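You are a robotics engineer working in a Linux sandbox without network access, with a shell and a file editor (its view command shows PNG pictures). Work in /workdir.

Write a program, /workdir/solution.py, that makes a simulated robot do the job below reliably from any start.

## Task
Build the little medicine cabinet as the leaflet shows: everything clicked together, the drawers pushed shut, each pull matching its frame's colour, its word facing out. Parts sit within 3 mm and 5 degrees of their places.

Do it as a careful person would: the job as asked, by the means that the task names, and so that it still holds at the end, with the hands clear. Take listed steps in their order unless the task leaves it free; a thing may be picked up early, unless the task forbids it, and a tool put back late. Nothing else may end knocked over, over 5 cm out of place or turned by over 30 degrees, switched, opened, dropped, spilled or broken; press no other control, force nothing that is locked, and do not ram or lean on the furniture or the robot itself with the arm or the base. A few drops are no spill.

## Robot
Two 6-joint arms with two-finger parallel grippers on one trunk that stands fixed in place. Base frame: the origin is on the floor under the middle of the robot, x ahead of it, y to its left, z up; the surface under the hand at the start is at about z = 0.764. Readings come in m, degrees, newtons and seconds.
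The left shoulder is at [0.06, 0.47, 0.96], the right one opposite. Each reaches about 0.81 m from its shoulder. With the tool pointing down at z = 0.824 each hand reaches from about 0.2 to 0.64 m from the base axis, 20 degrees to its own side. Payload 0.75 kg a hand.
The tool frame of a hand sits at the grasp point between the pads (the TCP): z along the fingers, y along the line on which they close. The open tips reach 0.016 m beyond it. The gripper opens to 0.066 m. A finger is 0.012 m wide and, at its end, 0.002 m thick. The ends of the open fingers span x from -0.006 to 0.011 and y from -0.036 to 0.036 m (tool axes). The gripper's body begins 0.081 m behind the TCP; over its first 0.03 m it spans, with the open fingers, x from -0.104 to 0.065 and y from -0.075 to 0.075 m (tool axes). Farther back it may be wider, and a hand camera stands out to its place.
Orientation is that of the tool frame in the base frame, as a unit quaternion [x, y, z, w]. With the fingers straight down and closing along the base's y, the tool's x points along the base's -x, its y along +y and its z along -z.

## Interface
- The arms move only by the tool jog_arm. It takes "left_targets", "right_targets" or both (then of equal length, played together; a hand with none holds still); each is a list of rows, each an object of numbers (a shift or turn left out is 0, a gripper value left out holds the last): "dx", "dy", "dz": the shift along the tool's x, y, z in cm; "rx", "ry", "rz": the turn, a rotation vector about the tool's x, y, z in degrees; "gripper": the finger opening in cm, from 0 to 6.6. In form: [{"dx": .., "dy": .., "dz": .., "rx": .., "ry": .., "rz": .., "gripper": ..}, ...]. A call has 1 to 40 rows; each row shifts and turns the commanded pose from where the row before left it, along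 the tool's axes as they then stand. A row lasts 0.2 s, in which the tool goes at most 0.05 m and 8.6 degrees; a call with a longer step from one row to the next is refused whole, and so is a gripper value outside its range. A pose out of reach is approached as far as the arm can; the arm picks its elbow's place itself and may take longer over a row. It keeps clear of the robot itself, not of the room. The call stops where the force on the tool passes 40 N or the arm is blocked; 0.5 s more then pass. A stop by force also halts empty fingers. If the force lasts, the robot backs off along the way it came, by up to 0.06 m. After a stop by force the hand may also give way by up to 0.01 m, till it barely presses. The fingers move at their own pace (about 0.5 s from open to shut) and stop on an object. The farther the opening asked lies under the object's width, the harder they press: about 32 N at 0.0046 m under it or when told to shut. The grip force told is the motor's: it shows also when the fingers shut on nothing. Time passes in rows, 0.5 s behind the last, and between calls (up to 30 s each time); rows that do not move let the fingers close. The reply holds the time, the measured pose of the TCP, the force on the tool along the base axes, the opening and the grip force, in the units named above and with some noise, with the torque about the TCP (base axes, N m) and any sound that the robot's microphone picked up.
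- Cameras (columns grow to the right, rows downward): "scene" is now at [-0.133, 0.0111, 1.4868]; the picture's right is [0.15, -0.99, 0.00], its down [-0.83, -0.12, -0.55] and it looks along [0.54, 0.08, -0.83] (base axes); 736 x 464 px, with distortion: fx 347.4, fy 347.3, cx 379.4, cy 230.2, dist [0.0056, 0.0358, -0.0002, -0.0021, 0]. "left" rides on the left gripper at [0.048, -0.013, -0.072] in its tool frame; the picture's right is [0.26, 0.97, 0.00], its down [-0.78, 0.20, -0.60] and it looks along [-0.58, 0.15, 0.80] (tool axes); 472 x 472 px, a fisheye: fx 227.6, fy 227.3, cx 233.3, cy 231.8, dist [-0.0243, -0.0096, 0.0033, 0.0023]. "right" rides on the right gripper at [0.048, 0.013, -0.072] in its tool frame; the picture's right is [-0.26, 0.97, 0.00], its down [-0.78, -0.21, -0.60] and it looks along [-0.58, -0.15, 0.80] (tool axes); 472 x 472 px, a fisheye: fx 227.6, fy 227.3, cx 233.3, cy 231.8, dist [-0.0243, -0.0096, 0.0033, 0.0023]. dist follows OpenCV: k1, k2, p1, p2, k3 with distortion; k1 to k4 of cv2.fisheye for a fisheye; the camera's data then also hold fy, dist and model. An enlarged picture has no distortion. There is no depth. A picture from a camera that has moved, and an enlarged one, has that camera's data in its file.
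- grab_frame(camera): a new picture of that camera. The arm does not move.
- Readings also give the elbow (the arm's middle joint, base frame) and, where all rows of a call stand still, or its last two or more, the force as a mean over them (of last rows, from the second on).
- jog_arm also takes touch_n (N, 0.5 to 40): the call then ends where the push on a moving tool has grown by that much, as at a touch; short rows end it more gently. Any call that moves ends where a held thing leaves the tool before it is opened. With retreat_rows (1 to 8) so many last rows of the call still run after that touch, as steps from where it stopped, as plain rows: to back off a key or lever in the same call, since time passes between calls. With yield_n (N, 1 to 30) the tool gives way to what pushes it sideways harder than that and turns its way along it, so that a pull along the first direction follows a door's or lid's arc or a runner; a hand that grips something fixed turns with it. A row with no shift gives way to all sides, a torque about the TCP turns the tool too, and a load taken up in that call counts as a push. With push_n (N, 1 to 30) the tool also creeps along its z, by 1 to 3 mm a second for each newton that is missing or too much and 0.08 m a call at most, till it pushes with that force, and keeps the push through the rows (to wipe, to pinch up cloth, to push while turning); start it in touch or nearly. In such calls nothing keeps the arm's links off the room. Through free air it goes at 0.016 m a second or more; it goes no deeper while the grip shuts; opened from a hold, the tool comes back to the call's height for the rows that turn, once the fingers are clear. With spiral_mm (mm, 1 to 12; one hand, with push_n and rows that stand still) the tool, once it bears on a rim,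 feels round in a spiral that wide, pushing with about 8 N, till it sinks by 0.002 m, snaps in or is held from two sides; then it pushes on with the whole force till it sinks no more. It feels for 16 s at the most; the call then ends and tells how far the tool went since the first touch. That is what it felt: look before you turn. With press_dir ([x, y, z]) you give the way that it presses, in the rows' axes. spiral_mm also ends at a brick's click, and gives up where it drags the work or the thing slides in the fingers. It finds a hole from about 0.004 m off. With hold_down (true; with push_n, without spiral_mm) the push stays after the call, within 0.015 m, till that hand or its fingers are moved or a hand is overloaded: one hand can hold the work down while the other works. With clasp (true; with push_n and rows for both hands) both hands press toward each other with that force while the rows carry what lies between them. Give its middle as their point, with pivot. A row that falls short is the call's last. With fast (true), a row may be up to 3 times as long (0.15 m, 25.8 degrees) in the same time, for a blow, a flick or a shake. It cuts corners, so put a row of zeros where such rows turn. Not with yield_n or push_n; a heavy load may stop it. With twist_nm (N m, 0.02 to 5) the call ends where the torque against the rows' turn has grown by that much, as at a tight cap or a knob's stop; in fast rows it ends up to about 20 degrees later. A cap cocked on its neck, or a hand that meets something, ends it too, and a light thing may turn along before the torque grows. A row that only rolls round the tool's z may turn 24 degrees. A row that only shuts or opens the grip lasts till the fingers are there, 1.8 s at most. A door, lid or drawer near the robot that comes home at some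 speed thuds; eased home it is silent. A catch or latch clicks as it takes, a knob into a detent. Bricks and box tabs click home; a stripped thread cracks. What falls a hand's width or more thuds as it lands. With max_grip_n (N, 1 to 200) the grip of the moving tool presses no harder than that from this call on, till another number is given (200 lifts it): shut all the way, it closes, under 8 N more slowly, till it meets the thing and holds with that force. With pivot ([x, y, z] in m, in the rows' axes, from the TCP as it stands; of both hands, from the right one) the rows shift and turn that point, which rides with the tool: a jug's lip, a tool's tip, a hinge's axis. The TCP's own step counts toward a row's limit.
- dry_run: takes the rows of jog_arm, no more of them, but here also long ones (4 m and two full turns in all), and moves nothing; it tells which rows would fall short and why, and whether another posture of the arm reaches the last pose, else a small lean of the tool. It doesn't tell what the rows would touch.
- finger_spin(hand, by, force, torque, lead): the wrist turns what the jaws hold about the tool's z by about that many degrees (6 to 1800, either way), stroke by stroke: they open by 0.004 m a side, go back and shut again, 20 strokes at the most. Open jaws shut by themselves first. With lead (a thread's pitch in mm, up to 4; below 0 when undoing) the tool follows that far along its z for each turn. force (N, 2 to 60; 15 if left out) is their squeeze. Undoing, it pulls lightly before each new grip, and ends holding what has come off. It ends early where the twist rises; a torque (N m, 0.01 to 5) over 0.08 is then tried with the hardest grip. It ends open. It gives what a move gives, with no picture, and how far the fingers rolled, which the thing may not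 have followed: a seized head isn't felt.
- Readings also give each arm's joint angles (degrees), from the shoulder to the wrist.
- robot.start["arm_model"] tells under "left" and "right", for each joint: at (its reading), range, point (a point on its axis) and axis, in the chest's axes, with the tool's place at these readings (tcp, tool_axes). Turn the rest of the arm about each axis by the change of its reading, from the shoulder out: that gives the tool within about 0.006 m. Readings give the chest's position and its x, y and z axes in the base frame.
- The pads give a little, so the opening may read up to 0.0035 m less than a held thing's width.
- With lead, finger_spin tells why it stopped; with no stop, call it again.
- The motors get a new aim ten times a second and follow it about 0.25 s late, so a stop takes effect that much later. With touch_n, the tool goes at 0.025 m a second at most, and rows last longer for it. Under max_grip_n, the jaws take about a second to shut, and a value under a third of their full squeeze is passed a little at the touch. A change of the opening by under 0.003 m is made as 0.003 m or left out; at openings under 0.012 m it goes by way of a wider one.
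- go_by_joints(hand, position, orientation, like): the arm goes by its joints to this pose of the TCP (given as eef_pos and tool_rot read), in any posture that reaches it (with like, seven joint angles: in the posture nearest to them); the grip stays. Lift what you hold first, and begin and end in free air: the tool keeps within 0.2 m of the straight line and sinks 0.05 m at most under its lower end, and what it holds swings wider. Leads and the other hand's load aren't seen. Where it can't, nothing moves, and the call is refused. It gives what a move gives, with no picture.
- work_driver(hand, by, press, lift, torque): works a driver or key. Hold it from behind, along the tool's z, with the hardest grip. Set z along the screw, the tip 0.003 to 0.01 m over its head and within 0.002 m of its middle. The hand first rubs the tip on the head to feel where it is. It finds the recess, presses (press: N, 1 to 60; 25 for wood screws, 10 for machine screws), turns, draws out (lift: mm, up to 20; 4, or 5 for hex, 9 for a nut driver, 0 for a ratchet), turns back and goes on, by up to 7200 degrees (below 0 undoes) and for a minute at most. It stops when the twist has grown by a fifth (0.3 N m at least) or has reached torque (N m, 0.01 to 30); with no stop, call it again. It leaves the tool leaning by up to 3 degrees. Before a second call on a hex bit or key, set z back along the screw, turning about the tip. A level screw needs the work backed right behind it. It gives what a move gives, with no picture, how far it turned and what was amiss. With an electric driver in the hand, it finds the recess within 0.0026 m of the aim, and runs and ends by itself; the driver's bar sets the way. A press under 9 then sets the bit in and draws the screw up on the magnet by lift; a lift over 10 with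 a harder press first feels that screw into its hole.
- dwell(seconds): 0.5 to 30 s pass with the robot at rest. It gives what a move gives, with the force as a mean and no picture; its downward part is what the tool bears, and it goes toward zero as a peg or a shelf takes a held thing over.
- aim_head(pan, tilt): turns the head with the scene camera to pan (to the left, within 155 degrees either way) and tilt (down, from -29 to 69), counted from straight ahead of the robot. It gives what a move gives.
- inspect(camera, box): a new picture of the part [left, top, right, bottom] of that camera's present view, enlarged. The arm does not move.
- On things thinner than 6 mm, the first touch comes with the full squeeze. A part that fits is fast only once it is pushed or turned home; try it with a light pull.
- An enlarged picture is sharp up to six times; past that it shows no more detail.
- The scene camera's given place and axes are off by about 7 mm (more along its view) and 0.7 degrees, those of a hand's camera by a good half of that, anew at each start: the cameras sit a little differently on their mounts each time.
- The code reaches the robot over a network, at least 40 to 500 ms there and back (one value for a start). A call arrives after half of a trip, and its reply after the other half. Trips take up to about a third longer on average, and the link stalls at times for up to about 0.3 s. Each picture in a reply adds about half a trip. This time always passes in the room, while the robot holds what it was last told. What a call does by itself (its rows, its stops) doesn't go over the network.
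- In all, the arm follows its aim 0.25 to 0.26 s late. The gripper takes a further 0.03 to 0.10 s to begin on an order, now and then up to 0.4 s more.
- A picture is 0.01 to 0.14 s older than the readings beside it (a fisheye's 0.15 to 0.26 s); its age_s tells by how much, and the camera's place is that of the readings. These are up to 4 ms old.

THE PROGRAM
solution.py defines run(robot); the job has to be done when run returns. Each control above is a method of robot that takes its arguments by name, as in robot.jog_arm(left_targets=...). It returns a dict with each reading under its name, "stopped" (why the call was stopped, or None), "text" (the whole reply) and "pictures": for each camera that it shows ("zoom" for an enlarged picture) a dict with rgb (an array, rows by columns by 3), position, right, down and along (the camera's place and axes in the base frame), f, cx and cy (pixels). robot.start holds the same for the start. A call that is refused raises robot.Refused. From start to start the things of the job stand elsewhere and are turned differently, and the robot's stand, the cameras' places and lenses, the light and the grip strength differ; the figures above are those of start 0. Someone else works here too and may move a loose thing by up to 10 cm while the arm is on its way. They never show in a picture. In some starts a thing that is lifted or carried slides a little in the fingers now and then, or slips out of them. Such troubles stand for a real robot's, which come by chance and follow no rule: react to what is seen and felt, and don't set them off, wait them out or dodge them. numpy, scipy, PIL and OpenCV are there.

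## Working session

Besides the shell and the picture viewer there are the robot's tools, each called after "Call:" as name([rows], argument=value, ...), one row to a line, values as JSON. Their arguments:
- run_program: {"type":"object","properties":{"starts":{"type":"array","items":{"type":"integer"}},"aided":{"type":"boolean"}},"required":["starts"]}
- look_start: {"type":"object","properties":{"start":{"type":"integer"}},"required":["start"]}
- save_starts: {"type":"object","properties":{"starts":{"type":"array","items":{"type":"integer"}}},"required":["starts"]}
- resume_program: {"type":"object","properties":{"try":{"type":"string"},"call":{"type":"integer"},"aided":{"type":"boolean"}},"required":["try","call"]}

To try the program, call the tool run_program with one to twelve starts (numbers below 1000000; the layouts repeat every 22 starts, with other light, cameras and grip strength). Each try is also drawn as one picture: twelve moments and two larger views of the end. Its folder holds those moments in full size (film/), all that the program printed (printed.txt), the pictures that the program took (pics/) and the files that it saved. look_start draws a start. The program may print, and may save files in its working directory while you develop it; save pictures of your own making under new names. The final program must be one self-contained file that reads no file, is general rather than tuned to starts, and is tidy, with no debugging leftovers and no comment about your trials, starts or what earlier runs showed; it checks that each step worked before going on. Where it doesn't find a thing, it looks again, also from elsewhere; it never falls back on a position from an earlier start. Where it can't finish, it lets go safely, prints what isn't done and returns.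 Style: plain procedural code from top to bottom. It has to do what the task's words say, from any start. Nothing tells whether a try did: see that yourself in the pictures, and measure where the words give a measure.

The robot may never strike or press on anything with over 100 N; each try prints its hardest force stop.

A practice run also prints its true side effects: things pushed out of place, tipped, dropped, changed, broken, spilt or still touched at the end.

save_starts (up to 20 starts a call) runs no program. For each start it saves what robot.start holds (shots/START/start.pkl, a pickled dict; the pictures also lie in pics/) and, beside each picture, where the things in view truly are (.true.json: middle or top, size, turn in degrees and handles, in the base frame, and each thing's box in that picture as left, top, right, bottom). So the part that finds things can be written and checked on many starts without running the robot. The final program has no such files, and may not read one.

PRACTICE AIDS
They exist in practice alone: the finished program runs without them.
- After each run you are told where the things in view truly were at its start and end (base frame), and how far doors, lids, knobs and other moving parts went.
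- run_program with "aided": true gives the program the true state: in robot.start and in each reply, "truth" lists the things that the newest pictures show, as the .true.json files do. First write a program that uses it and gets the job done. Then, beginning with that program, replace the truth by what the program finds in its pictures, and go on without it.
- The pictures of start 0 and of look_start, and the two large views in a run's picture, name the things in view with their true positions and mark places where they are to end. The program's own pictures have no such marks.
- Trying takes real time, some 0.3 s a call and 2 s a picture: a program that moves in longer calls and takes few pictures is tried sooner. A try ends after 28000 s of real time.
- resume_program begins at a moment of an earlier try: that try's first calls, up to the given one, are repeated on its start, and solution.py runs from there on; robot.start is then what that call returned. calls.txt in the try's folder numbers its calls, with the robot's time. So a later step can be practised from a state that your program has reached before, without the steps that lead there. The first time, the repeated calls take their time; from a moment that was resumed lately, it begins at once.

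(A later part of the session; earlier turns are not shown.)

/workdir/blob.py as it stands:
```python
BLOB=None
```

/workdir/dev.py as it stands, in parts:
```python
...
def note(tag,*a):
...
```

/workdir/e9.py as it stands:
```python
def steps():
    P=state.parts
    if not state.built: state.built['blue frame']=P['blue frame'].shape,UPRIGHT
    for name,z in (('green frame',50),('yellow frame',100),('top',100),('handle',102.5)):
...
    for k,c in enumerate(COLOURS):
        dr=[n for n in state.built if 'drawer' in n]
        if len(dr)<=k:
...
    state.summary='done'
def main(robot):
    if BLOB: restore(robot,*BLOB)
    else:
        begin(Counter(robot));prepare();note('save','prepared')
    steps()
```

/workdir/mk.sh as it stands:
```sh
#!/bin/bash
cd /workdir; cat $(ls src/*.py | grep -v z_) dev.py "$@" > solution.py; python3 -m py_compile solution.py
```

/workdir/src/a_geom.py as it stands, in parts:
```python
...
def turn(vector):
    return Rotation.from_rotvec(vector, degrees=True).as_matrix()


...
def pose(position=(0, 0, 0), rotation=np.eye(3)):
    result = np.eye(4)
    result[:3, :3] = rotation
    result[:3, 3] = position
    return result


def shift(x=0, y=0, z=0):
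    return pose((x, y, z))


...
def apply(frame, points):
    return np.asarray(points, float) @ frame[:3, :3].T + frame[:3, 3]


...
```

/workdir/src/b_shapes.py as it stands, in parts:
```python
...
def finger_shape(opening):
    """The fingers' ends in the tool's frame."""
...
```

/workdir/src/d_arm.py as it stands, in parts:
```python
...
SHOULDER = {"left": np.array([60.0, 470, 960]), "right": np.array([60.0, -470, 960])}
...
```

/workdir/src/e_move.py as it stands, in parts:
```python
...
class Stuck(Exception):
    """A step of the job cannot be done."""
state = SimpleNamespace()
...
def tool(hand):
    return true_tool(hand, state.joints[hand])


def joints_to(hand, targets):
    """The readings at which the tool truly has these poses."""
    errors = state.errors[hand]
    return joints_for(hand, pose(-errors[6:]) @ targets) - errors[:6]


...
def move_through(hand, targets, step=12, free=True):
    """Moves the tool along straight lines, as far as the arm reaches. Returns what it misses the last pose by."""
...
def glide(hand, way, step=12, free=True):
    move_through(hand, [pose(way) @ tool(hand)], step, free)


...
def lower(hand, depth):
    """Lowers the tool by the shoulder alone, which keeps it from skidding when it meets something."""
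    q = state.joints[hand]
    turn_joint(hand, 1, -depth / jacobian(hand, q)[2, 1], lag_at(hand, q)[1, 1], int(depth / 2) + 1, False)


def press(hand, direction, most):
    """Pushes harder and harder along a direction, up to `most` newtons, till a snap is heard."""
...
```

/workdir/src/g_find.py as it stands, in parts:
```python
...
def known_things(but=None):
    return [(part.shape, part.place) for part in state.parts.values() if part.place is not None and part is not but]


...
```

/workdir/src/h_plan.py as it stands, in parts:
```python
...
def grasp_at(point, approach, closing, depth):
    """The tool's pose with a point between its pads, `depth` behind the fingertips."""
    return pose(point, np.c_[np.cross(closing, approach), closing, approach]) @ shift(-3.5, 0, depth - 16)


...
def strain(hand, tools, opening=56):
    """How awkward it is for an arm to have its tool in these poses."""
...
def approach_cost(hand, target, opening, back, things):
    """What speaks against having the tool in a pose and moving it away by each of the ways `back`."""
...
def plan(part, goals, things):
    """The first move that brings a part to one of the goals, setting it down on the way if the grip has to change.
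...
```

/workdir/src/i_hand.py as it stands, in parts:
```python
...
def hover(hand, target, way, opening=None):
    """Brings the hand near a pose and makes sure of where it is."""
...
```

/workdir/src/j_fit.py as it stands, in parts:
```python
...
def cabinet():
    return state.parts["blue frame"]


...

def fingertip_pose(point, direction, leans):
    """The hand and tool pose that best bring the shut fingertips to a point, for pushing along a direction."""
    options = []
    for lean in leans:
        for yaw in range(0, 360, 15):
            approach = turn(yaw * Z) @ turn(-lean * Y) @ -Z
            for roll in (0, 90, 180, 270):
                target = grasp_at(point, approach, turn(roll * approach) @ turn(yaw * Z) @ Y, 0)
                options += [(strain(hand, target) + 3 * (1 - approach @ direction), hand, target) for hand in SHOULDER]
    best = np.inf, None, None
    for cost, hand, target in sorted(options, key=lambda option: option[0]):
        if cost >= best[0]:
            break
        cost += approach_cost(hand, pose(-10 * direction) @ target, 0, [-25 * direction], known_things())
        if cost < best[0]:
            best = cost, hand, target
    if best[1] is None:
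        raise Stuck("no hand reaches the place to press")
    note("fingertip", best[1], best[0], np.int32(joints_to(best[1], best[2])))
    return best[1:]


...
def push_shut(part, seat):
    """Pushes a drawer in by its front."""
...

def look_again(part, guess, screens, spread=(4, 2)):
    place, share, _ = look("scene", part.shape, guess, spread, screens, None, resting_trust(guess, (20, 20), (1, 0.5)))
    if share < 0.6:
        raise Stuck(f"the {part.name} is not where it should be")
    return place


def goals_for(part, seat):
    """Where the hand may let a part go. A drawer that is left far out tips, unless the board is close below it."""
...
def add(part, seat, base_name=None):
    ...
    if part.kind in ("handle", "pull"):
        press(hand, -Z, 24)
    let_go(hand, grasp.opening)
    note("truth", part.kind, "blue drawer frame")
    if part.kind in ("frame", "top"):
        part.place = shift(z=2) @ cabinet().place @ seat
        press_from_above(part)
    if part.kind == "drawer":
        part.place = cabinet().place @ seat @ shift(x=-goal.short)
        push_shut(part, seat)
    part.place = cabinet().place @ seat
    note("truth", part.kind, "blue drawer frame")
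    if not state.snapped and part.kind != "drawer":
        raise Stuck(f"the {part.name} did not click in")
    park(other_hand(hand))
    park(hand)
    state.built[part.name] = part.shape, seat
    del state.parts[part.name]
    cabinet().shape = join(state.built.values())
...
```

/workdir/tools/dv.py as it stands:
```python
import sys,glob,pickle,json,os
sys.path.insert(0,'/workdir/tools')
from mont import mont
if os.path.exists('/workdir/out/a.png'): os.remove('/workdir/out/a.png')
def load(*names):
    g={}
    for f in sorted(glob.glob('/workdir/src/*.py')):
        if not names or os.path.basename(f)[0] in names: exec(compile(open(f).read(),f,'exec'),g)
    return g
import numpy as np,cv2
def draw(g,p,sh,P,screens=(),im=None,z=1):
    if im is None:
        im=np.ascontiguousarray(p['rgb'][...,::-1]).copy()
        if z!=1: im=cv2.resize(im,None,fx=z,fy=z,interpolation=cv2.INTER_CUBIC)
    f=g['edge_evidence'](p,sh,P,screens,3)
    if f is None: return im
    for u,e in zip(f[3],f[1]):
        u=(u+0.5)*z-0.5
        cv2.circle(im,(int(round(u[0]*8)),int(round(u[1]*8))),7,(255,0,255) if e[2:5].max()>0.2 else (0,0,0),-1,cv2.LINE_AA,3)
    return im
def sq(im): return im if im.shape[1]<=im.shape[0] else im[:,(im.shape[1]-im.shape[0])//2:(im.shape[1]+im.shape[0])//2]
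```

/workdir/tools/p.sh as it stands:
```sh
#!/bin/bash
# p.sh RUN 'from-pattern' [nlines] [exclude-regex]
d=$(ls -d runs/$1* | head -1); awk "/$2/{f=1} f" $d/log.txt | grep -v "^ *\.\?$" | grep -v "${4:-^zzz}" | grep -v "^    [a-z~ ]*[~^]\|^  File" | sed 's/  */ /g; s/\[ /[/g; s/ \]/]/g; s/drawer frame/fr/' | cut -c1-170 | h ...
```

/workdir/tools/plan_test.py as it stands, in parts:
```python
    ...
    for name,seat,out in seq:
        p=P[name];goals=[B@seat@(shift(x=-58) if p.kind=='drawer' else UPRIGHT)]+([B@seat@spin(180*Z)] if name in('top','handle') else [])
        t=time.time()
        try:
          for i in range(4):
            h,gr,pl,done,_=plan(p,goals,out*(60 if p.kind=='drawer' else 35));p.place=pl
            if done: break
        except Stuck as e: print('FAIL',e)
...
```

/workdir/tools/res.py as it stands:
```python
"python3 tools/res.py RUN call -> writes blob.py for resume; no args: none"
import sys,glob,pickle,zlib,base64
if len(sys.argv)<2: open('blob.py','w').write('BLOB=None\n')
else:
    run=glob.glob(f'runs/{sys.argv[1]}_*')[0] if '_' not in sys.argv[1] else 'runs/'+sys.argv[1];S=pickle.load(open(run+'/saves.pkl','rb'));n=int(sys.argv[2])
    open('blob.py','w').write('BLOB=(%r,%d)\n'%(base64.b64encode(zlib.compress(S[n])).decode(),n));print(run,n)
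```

```bash
cd /workdir && python3 - <<'EOF'
s=open('tools/plan_test.py').read()
a=s.index("        p=P[name];goals=");b=s.index("        t=time.time()")
s=s[:a]+"        p=P[name];goals=goals_for(p,seat)\n"+s[b:]
s=s.replace("plan(p,goals,out*(60 if p.kind=='drawer' else 35));p.place=pl\n            if done: break","plan(p,goals,known_things(p));p.place=pl\n            if done: print('      short',getattr(done,'short',''),'tool z',(pl@gr.pose)[:3,2],'x',(pl@gr.pose)[:3,0],gr.pose[:3,3]);break")
open('tools/plan_test.py','w').write(s)
EOF
python3 tools/plan_test.py 3 4 | sed 's/  */ /g' | cut -c1-170 | grep -A1 "drawer\|pull\|layout\|FAIL\|time" | grep -v "^--"
```

```text
layout 3
 . plan green frame 1 0.09 4 [('left', [508, 316, 821], [-18, 33, 87, 0, 59, -18]), ('left', [448, 166, 873], [-38, 32, 77, 0, 69, -38])]
 . plan first drawer 1 3.38 528 [('left', [323, 20, 806], [-66, 39, 82, 23, 51, 99]), ('left', [333, 170, 815], [-55, 19, 116, 29, 35, 101])]
 short 80 tool z [ 0.34 0. -0.94] x [0.94 0. 0.34] [ 26.66 -49.6 33.44]
 time 6
 . plan blue pull 2 6.95 112 [('right', [413, -47, 792], [52, 36, 107, -142, 13, 151]), ('right', [365, -91, 790], [38, 32, 110, 78, 32, 60])]
 . plan blue pull 1 2.98 10 [('left', [365, -72, 794], [-52, 48, 80, -70, 28, 95]), ('left', [365, 220, 807], [-57, 22, 132, 97, 39, -146])]
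 short tool z [ 0.74 0. -0.67] x [-0.67 0. -0.74] [-7.32 0. 21.9 ]
 . plan second drawer 1 2.2 192 [('left', [319, 320, 808], [-38, 5, 143, 39, 19, -74]), ('left', [366, 170, 868], [-51, 15, 109, 22, 43, -66])]
 short 44 tool z [ 0.34 0. -0.94] x [-0.94 0. -0.34] [ 23.24 -49.6 35.84]
 . plan green pull 3 2.51 43 [('right', [489, -106, 794], [40, 54, 53, 0, 71, 4]), ('right', [448, -81, 794], [45, 50, 60, 0, 68, 75])]
 . plan green pull 2 2.42 41 [('left', [438, -76, 792], [-62, 54, 67, 59, 27, -78]), ('left', [285, 108, 790], [-65, 55, 63, 16, 100, 21])]
 . plan green pull 1 1.16 12 [('left', [285, 121, 797], [-51, 22, 118, -28, 26, 62]), ('left', [371, 220, 860], [-45, 11, 118, 23, 37, -62])]
 short tool z [ 0.34 0. -0.94] x [-0.94 0. -0.34] [-1.16 0. 24.01]
 . plan third drawer 1 1.82 110 [('left', [314, 564, 808], [20, 6, 137, 0, 35, 20]), ('left', [350, 269, 917], [-34, 5, 111, 0, 62, -34])]
 short 54 tool z [ 0. 0. -1.] x [-1. 0. 0.] [17.5 49.6 35. ]
 . plan yellow pull 2 2.54 29 [('right', [293, -90, 788], [49, 57, 58, 20, 100, 28]), ('right', [408, -6, 794], [38, 55, 64, 54, 64, -108])]
 . plan yellow pull 1 0.91 4 [('left', [404, 1, 797], [-52, 44, 74, -3, 40, 9]), ('left', [371, 220, 910], [-45, 6, 114, 19, 46, -57])]
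 short tool z [ 0.34 0. -0.94] x [-0.94 0. -0.34] [-1.16 0. 24.01]
layout 4
 . plan green frame 1 0.11 4 [('left', [508, 216, 821], [-29, 41, 73, 0, 65, -29]), ('left', [448, 66, 873], [-46, 48, 49, 0, 81, -46])]
 . plan first drawer 1 3.25 303 [('right', [251, -40, 806], [69, 47, 67, -7, 83, -20]), ('right', [333, 70, 815], [69, 57, 44, -19, 70, -105])]
 short 80 tool z [ 0.34 0. -0.94] x [0.94 0. 0.34] [ 26.66 -49.6 33.44]
 . plan blue pull 3 4.1 111 [('right', [395, -76, 794], [49, 44, 73, 0, 62, 3]), ('right', [288, -100, 794], [58, 30, 99, 0, 49, 58])]
 . plan blue pull 2 4.01 60 [('right', [292, -100, 792], [44, 54, 68, 31, 95, -143]), ('right', [374, -105, 790], [34, 51, 71, 37, 80, 50])]
 . plan blue pull 1 2.62 6 [('left', [358, -96, 794], [-70, 51, 72, 64, 32, -90]), ('left', [365, 120, 807], [-65, 31, 112, 77, 43, -129])]
 short tool z [ 0.74 0. -0.67] x [-0.67 0. -0.74] [-7.32 0. 21.9 ]
 . plan second drawer 1 1.92 168 [('left', [319, 220, 808], [-52, 14, 128, 33, 29, -81]), ('left', [366, 70, 868], [-59, 29, 88, 21, 54, -70])]
 short 44 tool z [ 0.34 0. -0.94] x [-0.94 0. -0.34] [ 23.24 -49.6 35.84]
 . plan green pull 3 2.59 155 [('right', [448, -128, 794], [41, 44, 73, 0, 62, 55]), ('right', [288, -100, 794], [58, 30, 99, 0, 49, 58])]
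 . plan green pull 2 2.49 34 [('right', [292, -100, 792], [44, 54, 68, 31, 95, -143]), ('right', [334, -65, 790], [40, 49, 74, 40, 76, 53])]
 . plan green pull 1 1.08 6 [('left', [323, -59, 797], [-67, 48, 66, 15, 49, -46]), ('left', [371, 120, 860], [-55, 23, 99, 22, 47, -69])]
 short tool z [ 0.34 0. -0.94] x [-0.94 0. -0.34] [-1.16 0. 24.01]
 . plan third drawer 1 1.83 104 [('left', [314, 464, 808], [-1, 4, 140, 0, 34, -1]), ('left', [350, 169, 917], [-45, 16, 96, 0, 67, -45])]
 short 54 tool z [ 0. 0. -1.] x [-1. 0. 0.] [17.5 49.6 35. ]
 . plan yellow pull 3 2.49 138 [('right', [309, -184, 794], [48, 23, 113, 0, 43, 66]), ('right', [448, -101, 794], [43, 47, 66, 0, 65, 73])]
 . plan yellow pull 2 2.35 67 [('left', [438, -96, 792], [-63, 58, 59, 53, 30, -72]), ('left', [490, 370, 790], [-23, 54, 64, 23, 96, 31])]
 . plan yellow pull 1 1.07 12 [('left', [484, 381, 797], [-4, 26, 110, -29, 35, 78]), ('left', [371, 120, 910], [-55, 19, 95, 20, 55, -65])]
 short tool z [ 0.34 0. -0.94] x [-0.94 0. -0.34] [-1.16 0. 24.01]
 time 5
```

```bash
cd /workdir && python3 - <<'EOF'
s=open('src/j_fit.py').read()
a=s.index('def fingertip_pose');b=s.index('def look_again')
s=s[:a]+'''def fingertip_pose(point, direction, back):
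    """The hand and tool pose that best bring the shut fingertips to a point, along a direction, from `back` before it."""
    tips, options = np.concatenate(finger_shape(0)["corners"]), []
    for lean, yaw, roll in product(range(0, 61, 10), range(0, 360, 15), range(0, 360, 45)):
        approach = turn(yaw * Z) @ turn(-lean * Y) @ -Z
        if (lean or not yaw) and approach @ direction > 0.3:
            target = grasp_at(point, approach, turn(roll * approach) @ turn(yaw * Z) @ Y, 0)
            target = pose(-((apply(target, tips[tips[:, 2] > 0]) - point) @ direction).max() * direction) @ target
            options += [(strain(hand, target) + 3 * (1 - approach @ direction), hand, target) for hand in SHOULDER]
    best = np.inf, None, None
    for cost, hand, target in sorted(options, key=lambda option: option[0]):
        if cost >= best[0]:
            break
        cost += approach_cost(hand, pose(-5 * direction) @ target, 0, [-back * direction / 2, -back * direction], known_things())
        if cost < best[0]:
            best = cost, hand, target
    note("fingertip", best[1], best[0], best[1] and np.int32(joints_to(best[1], best[2])), best[1] and best[2][:3, 2])
    return best[1:]


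def press_from_above(part):
    """Presses on the middle of a frame's floor, or of the top, till it snaps in."""
    hand, target = fingertip_pose(apply(part.place, (0, 0, -46.5 if part.kind == "frame" else 2.5)), -Z, 60)
    if hand is None:
        raise Stuck(f"no hand reaches the {part.name} to press on it")
    hover(hand, target, 75 * Z, 0)
    move_through(hand, [shift(z=8) @ target])
    lower(hand, (tool(hand) - target)[2, 3] + 3)
    press(hand, -Z, 30)
    glide(hand, 75 * Z)


def push_in(part, seat, out):
    """Pushes a drawer that stands `out` in by its front, as far as the hand can. Returns what is left."""
    inward = cabinet().place[:3, 0]
    for left in (0, 0.3 * out, 0.6 * out):
        part.place = cabinet().place @ seat @ shift(x=-left)
        hand, target = fingertip_pose(apply(part.place, (-3.3, 0, 26)), inward, out - left + 12)
        if hand is not None:
            break
    else:
        raise Stuck(f"no hand reaches the {part.name} to push it shut")
    part.place = cabinet().place @ seat @ shift(x=-out)
    start = pose((left - out - 12) * inward) @ target
    hover(hand, start, 30 * Z - 5 * inward, 0)
    move_through(hand, [start], 6)
    note("truth", "small drawer", "blue drawer frame")
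    move_through(hand, [pose(-4 * inward) @ target], 4, free=False)
    note("pushed", (tool(hand) - target)[:3, 3], state.force[hand])
    note("truth", "small drawer", "blue drawer frame")
    move_through(hand, [pose(2 * inward) @ target], 1.5, free=False)
    note("pushed", (tool(hand) - target)[:3, 3], state.force[hand])
    part.place = cabinet().place @ seat @ shift(x=-left)
    glide(hand, -20 * inward + 20 * Z)
    return left


'''+s[b:]
s=s.replace('''        part.place = cabinet().place @ seat @ shift(x=-goal.short)
        push_shut(part, seat)
''','''        out = goal.short
        while out > 0:
            out = push_in(part, seat, out)
''')
open('src/j_fit.py','w').write(s)
EOF
python3 tools/res.py 025 225; ./mk.sh blob.py e9.py
```

```text
runs/025_start3 225
```

Call:
resume_program(try="025_start3", call=225, aided=true)

```text
start 3: the program ran to its end; ended at 599 s after 62 calls; force stops 0; side effects: none; picture: runs/026_start3/film.png
truly, at the start (base frame, m): blue drawer frame middle [0.445, 0.22, 0.801], turned -90.0 degrees; small drawer middle [0.34, 0.515, 0.794], turned -90.0 degrees; small drawer middle [0.34, 0.37, 0.794], turned -90.0 degrees; small drawer middle [0.34, 0.07, 0.794], turned -90.0 degrees; green drawer frame middle [0.505, 0.37, 0.8], turned -90.0 degrees; yellow drawer frame middle [0.505, 0.515, 0.8], turned -90.0 degrees; cabinet top middle [0.505, 0.07, 0.783], turned -90.0 degrees; carrying handle middle [0.54, -0.07, 0.794], turned -90.0 degrees; blue drawer pull middle [0.419, -0.043, 0.781], turned -48.0 degrees; green drawer pull middle [0.487, -0.108, 0.781], turned -54.0 degrees; yellow drawer pull middle [0.283, -0.094, 0.781], turned 108.0 degrees; medicine cabinet kit board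 middle [0.415, 0.22, 0.768], turned -90.0 degrees; medicine cabinet leaflet middle [0.703, 0.21, 0.897], turned -92.0 degrees
truly, at the end (base frame, m): blue drawer frame middle [0.444, 0.221, 0.801], turned -89.0 degrees; small drawer middle [0.34, 0.515, 0.794], turned -90.0 degrees; small drawer middle [0.34, 0.37, 0.794], turned -90.0 degrees; small drawer middle [0.43, 0.221, 0.803], turned -89.0 degrees; green drawer frame middle [0.444, 0.221, 0.852], turned -89.0 degrees; yellow drawer frame middle [0.444, 0.221, 0.902], turned -89.0 degrees; cabinet top middle [0.444, 0.221, 0.935], turned -89.0 degrees; carrying handle middle [0.444, 0.221, 0.954], turned -89.0 degrees; blue drawer pull middle [0.367, -0.092, 0.783], turned 179.0 degrees; green drawer pull middle [0.487, -0.108, 0.781], turned -54.0 degrees; yellow drawer pull middle [0.283, -0.094, 0.781], turned 108.0 degrees; yellow t-shirt middle [0.377, -0.427, 0.775], its own corners (two of the hem, then the upper outer ends) [[0.486, -0.4, 0.777], [0.485, -0.475, 0.772], [0.406, -0.494, 0.773], [0.406, -0.364, 0.775]], the middle of its top edge [0.488, -0.423, 0.773], 29% lying open; medicine cabinet kit board middle [0.415, 0.22, 0.768], turned -90.0 degrees; rubber mallet middle [0.66, -0.25, 0.793], turned 6.0 degrees; right tool box catch middle [0.638, -0.427, 0.896], turned to 0.0 degrees (shut 0.0, open 100.0)
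truly, parts that move: right tool box catch turns from 0 (shut) to 100 (open) degrees: 0 at the start, 0 to 0 on the way, 0 at the end
st): | line 1613, in run | line 1632, in main | line 1626, in steps | line 1536, in add | line 1324, in fetch | line 1314, in set_down | <run_path>.Stuck: the blue pull is not where it was set down |
```

```bash
cd /workdir && tools/p.sh 026 '' 200 'there\|line up\|errors\|true blue fr\|sight\|press [0-9]\|~.* blue.green' | cut -c1-140 | grep -v "white #"
```

```text
 . lost []
 . plan first drawer 1 3.37 538 [('left', [333, 23, 806], [-65, 38, 83, 22, 52, 99]), ('left', [343, 171, 817], [-54, 19, 116, 27, 36, 101])
 . travel left 22 0.0
 ~left blue/white/yellow #0 0.87 [2.3 -3.3 1.6 -0.1 -0.1 -0.]
 . at [-0.14 -0.21 -1.31] [0.29 0.09 -0.18]
 . at [0.26 -1.12 -2.44] [0.04 -0.05 -0.07]
 . at [-0.62 1.19 -3.55] [0.37 -0.17 -0.01]
 . at [-0.52 0.98 -3.14] [0.26 -0.17 -0.03]
 . gap 2.0
 . at [0.14 1.91 -3.77] [0.68 -0.1 -0.24]
 . grip [-1.63 -0.01 2.83 0.05 0.11 0.16]
 . travel left 33 177.61
 . watch right 3.27 [295 13 828] [56 30 101 50 26 -76]
 . travel right 29 0.0
 . relative [-127.39 -0.92 1.39 0.12 1.29 -0.13] [0.44 0.62 0.53 0.4 0.34 0.35]
 . at [-0.51 -0.39 -1.84] [0.25 -0.16 -0.24]
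 . relative [-114.92 -0.32 -1.7 0.2 0.26 0.82] [0.44 0.58 0.53 0.38 0.35 0.35]
 . miss [0.07 1.26 -2.2 0.2 0.26 0.82]
 . at [-0.27 -1.16 -0.55] [-0.09 -0.05 -0.1]
 . relative [-115.53 -1.46 -0.96 -0.16 -0.06 0.3] [0.44 0.6 0.53 0.39 0.34 0.36]
 . miss [-0.53 -0.89 -0.85 -0.16 -0.06 0.3]
 . at [-0.85 -0.49 -1.27] [-0.11 0.3 -0.47]
 true blue fr [0.444, 0.22, 0.801] -89.0 0
 true small drawer [0.326, 0.218, 0.806] -89.0 1
 . at [-0.21 0.14 -1.75] [0.17 -0.05 -0.32]
 true blue fr [0.444, 0.221, 0.801] -89.0 0
 true small drawer [0.348, 0.219, 0.805] -89.0 1
 . at [0.03 0.38 0.06] [0.01 -0.03 -0.23]
 true blue fr [0.444, 0.221, 0.801] -89.0 0
 true small drawer [0.346, 0.219, 0.8] -89.0 5
 true green fr [0.444, 0.221, 0.852] -89.0 0
 true yellow fr [0.444, 0.221, 0.902] -89.0 0
 . fingertip left 2.75 [-49 16 125 53 29 82] [0.5 0. -0.87]
 . travel right 29 0.0
 . travel left 10 0.0
 ~left white/yellow #40 0.69 [65.8 -30.8 -22.2 -2.2 -4.8 0.1]
 . at [-0.39 -1.22 -1.65] [0.33 0.21 -0.08]
 true blue fr [0.444, 0.221, 0.801] -89.0 0
 true small drawer [0.346, 0.219, 0.8] -89.0 5
 . at [0.45 0.41 -0.16] [-0.12 0.16 -0.55]
 . pushed [-3.55 0.32 -0.15] [-3.2 3.1 2.2]
 true blue fr [0.444, 0.221, 0.801] -89.0 0
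 true small drawer [0.425, 0.22, 0.803] -90.0 0
 . at [-0.16 -0.26 -0.46] [-0.06 0.07 -0.3]
 . pushed [1.84 -0.22 -0.47] [-3.3 2.8 1.9]
 . at [0.36 1.21 0.22] [0.14 0.11 -0.48]
 true blue fr [0.444, 0.221, 0.801] -89.0 0
 true small drawer [0.43, 0.221, 0.803] -89.0 0
 true green fr [0.444, 0.221, 0.852] -89.0 0
 true yellow fr [0.444, 0.221, 0.902] -89.0 0
 . travel left 25 0.0
== first drawer call 267 t=0
 . lost []
 . plan blue pull 2 6.26 129 [('right', [424, -44, 792], [51, 35, 107, -140, 13, 148]), ('right', [371, -88, 790], [37, 31, 112, 83, 32, 55]
 . travel right 32 0.0
 ~right blue #43 1.05 [0.3 -0.1 -4.1 -0.1 -1.6 0.1]
 . at [1.67 1.33 3.18] [0.19 -0.46 0.1]
 . at [0.24 0.11 1.73] [-0.11 -0.25 -0.16]
 . at [0.83 -0.74 0.07] [0.18 -0.04 0.04]
 . gap 41.3
 . at [1.3 -0.5 -0.4] [0.23 0.07 0.03]
 ~right blue #44 0.76 [0.6 -0.3 -1.8 -1.2 -1.1 0.3]
 . grip [0.78 -0.15 -1.09 -0.86 1.04 -0.54]
 . travel right 43 2.52
 ~right green/yellow #45 0.62 [40.1 4.1 -18.9 -0.2 -3.1 -0.7]
 ~right blue #46 0.92 [-5.7 -3.4 -7.2 0.4 8.4 -0.]
 . at [0.27 -0.03 -1.07] [-0. -0.13 -0.13]
 ~right blue #47 0.20 [8.3 -0.8 -0.3 0. 0.3 -0.8]
Traceback (most recent call last): | line 1613, in run | line 1632, in main | line 1626, in steps | line 1536, in add | line 1324, in fetch 
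```

```bash
cd /workdir && ls && wc -l src/*.py && cat e9.py && cat dev.py
```

```text
__pycache__
blob.py
dev.py
dev_old.py
e1.py
e10.py
e11.py
e12.py
e2.py
e3.py
e4.py
e5.py
e6.py
e7.py
e8.py
e9.py
mk.sh
out
pics
runs
shots
solution.py
src
src_old
start0
tools
xlib.py
   69 src/a_geom.py
  136 src/b_shapes.py
  235 src/c_see.py
   53 src/d_arm.py
  199 src/e_move.py
  101 src/f_look.py
  190 src/g_find.py
  217 src/h_plan.py
  126 src/i_hand.py
  239 src/j_fit.py
 1565 total
def steps():
    P=state.parts
    if not state.built: state.built['blue frame']=P['blue frame'].shape,UPRIGHT
    for name,z in (('green frame',50),('yellow frame',100),('top',100),('handle',102.5)):
        if name in P: refresh();add(P[name],shift(z=z));note('save',name)
    for k,c in enumerate(COLOURS):
        dr=[n for n in state.built if 'drawer' in n]
        if len(dr)<=k:
            refresh();p=min((p for p in P.values() if p.kind=='drawer'),key=lambda p:p.place[1,3]);add(p,shift(-58,0,-46.5+50*k));note('save',p.name);dr.append(p.name)
        if c+' pull' in P: refresh();add(P[c+' pull'],shift(-72,0,-43+50*k),dr[k]);note('save',c+' pull')
    state.summary='done'
def main(robot):
    if BLOB: restore(robot,*BLOB)
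    else:
        begin(Counter(robot));prepare();note('save','prepared')
    steps()

import pickle as _pk,time as _time
np.set_printoptions(precision=2,suppress=True,linewidth=170)
LOG=[];MOVES=[];VERB=True
def extra(r=None):
    r=r or state.reply
    return ' | '.join(l for l in r['text'].split('\n') if not l.startswith(('time_s','left_','right_','chest','head pan','left joints allow','right joints allow')))
def tr(name): return [t for t in state.reply.get('truth') or [] if name in t['name']]
def tpose(t):
    c=np.array(t['centre'])*1000;n=t['name'];R=turn([0,0,t['yaw']+90])
    if 'pull' in n:
        return pose(c,R)@(spin([0,-90,0]) if t['tilt']>45 else np.eye(4))@shift(0,0,-10.5)
    off={'frame':(0,0,28 if 'blue' in n else 27.5),'top':(0,0,-5.5),'drawer':(-43.5,0,-21),'handle':(0,0,-21)}[n.split()[-1]]
    return pose(c,R)@pose(off)
class Counter:
    def __init__(s,robot,n=0): s.r=robot;s.n=n;s.start=robot.start;s.Refused=robot.Refused
    def __getattr__(s,k):
        f=getattr(s.r,k)
        def g(**a): s.n+=1;return f(**a)
        return g
SAVES={}
def note(tag,*a):
    if tag=='move':
        h=a[0];r=state.reply
        MOVES.append(dict(h=h,aims=np.array(a[2]),q=state.joints[h].copy(),F=state.force[h].copy(),T=np.array(r[h+'_torque']),gap=state.gap[h],held=state.held[h] is not None,n=state.robot.n,t=r.get('time_s'),x=extra()))
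        if extra().strip(): print('  ! call %d'%state.robot.n,extra()[:200])
    elif tag in('look','mount'):
        cam,p,shape,place,share,gap=a[:6]
        if VERB: print('  ~%s %s #%d %.2f'%(cam,'/'.join(sorted(set(shape['colours']))),len(LOG),share),np.round(gap,1))
        if not hasattr(note,'last') or note.last[0] is not p: note.last=(p,{k:v for k,v in p.items() if k!='maps'})
        LOG.append(dict(tag=tag,cam=cam,p=note.last[1],shape=shape,place=place,share=share,screens=a[6] if len(a)>6 else (),truth=state.reply.get('truth'),t=state.reply.get('time_s'),eye=eye(cam)))
    elif tag=='save':
        print('== %s call %d t=%.0f'%(a[0],state.robot.n,float(state.reply.get('time_s') or 0)))
        d={k:v for k,v in vars(state).items() if k not in('robot','reply','lens')};d['lens']={c:{k:(v if k!='rgb' else v.shape) for k,v in p.items() if k!='maps'} for c,p in state.lens.items()}
        SAVES[state.robot.n]=_pk.dumps((a[0],d))
    elif tag=='truth':
        for t in state.reply.get('truth') or []:
            if any(k in t['name'] for k in a) and abs(t['centre'][1]-cabinet().place[1,3]/1000)<0.04: print('     true',t['name'],t.get('centre'),t.get('yaw'),t.get('tilt'))
    else: print('  .',tag,*[np.round(v,2) if isinstance(v,(np.ndarray,float)) else v for v in a])
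def restore(robot,blob,n):
    import base64,zlib
    name,d=_pk.loads(zlib.decompress(base64.b64decode(blob)));vars(state).update(d);state.robot=Counter(robot,n);take_readings(robot.start)
    for p in state.lens.values(): p['rgb']=np.zeros(p['rgb'],np.uint8)
def dend():
    _pk.dump(LOG,open('log.pkl','wb'));_pk.dump(MOVES,open('moves.pkl','wb'));_pk.dump(SAVES,open('saves.pkl','wb'))
def run(robot):
    import traceback,sys,io;msg='';out=sys.stdout;sys.stdout=buf=io.StringIO()
    try: main(robot)
    except Exception: msg='\n'.join(l.strip() for l in traceback.format_exc().split('\n') if l.strip().startswith('File') or not l.startswith(' ')).replace('File "solution.py", ','').replace('\n',' | ');print(msg)
    sys.stdout=out;open('log.txt','w').write(buf.getvalue());dend();print(msg[-200:] or getattr(state,'summary',''))
```

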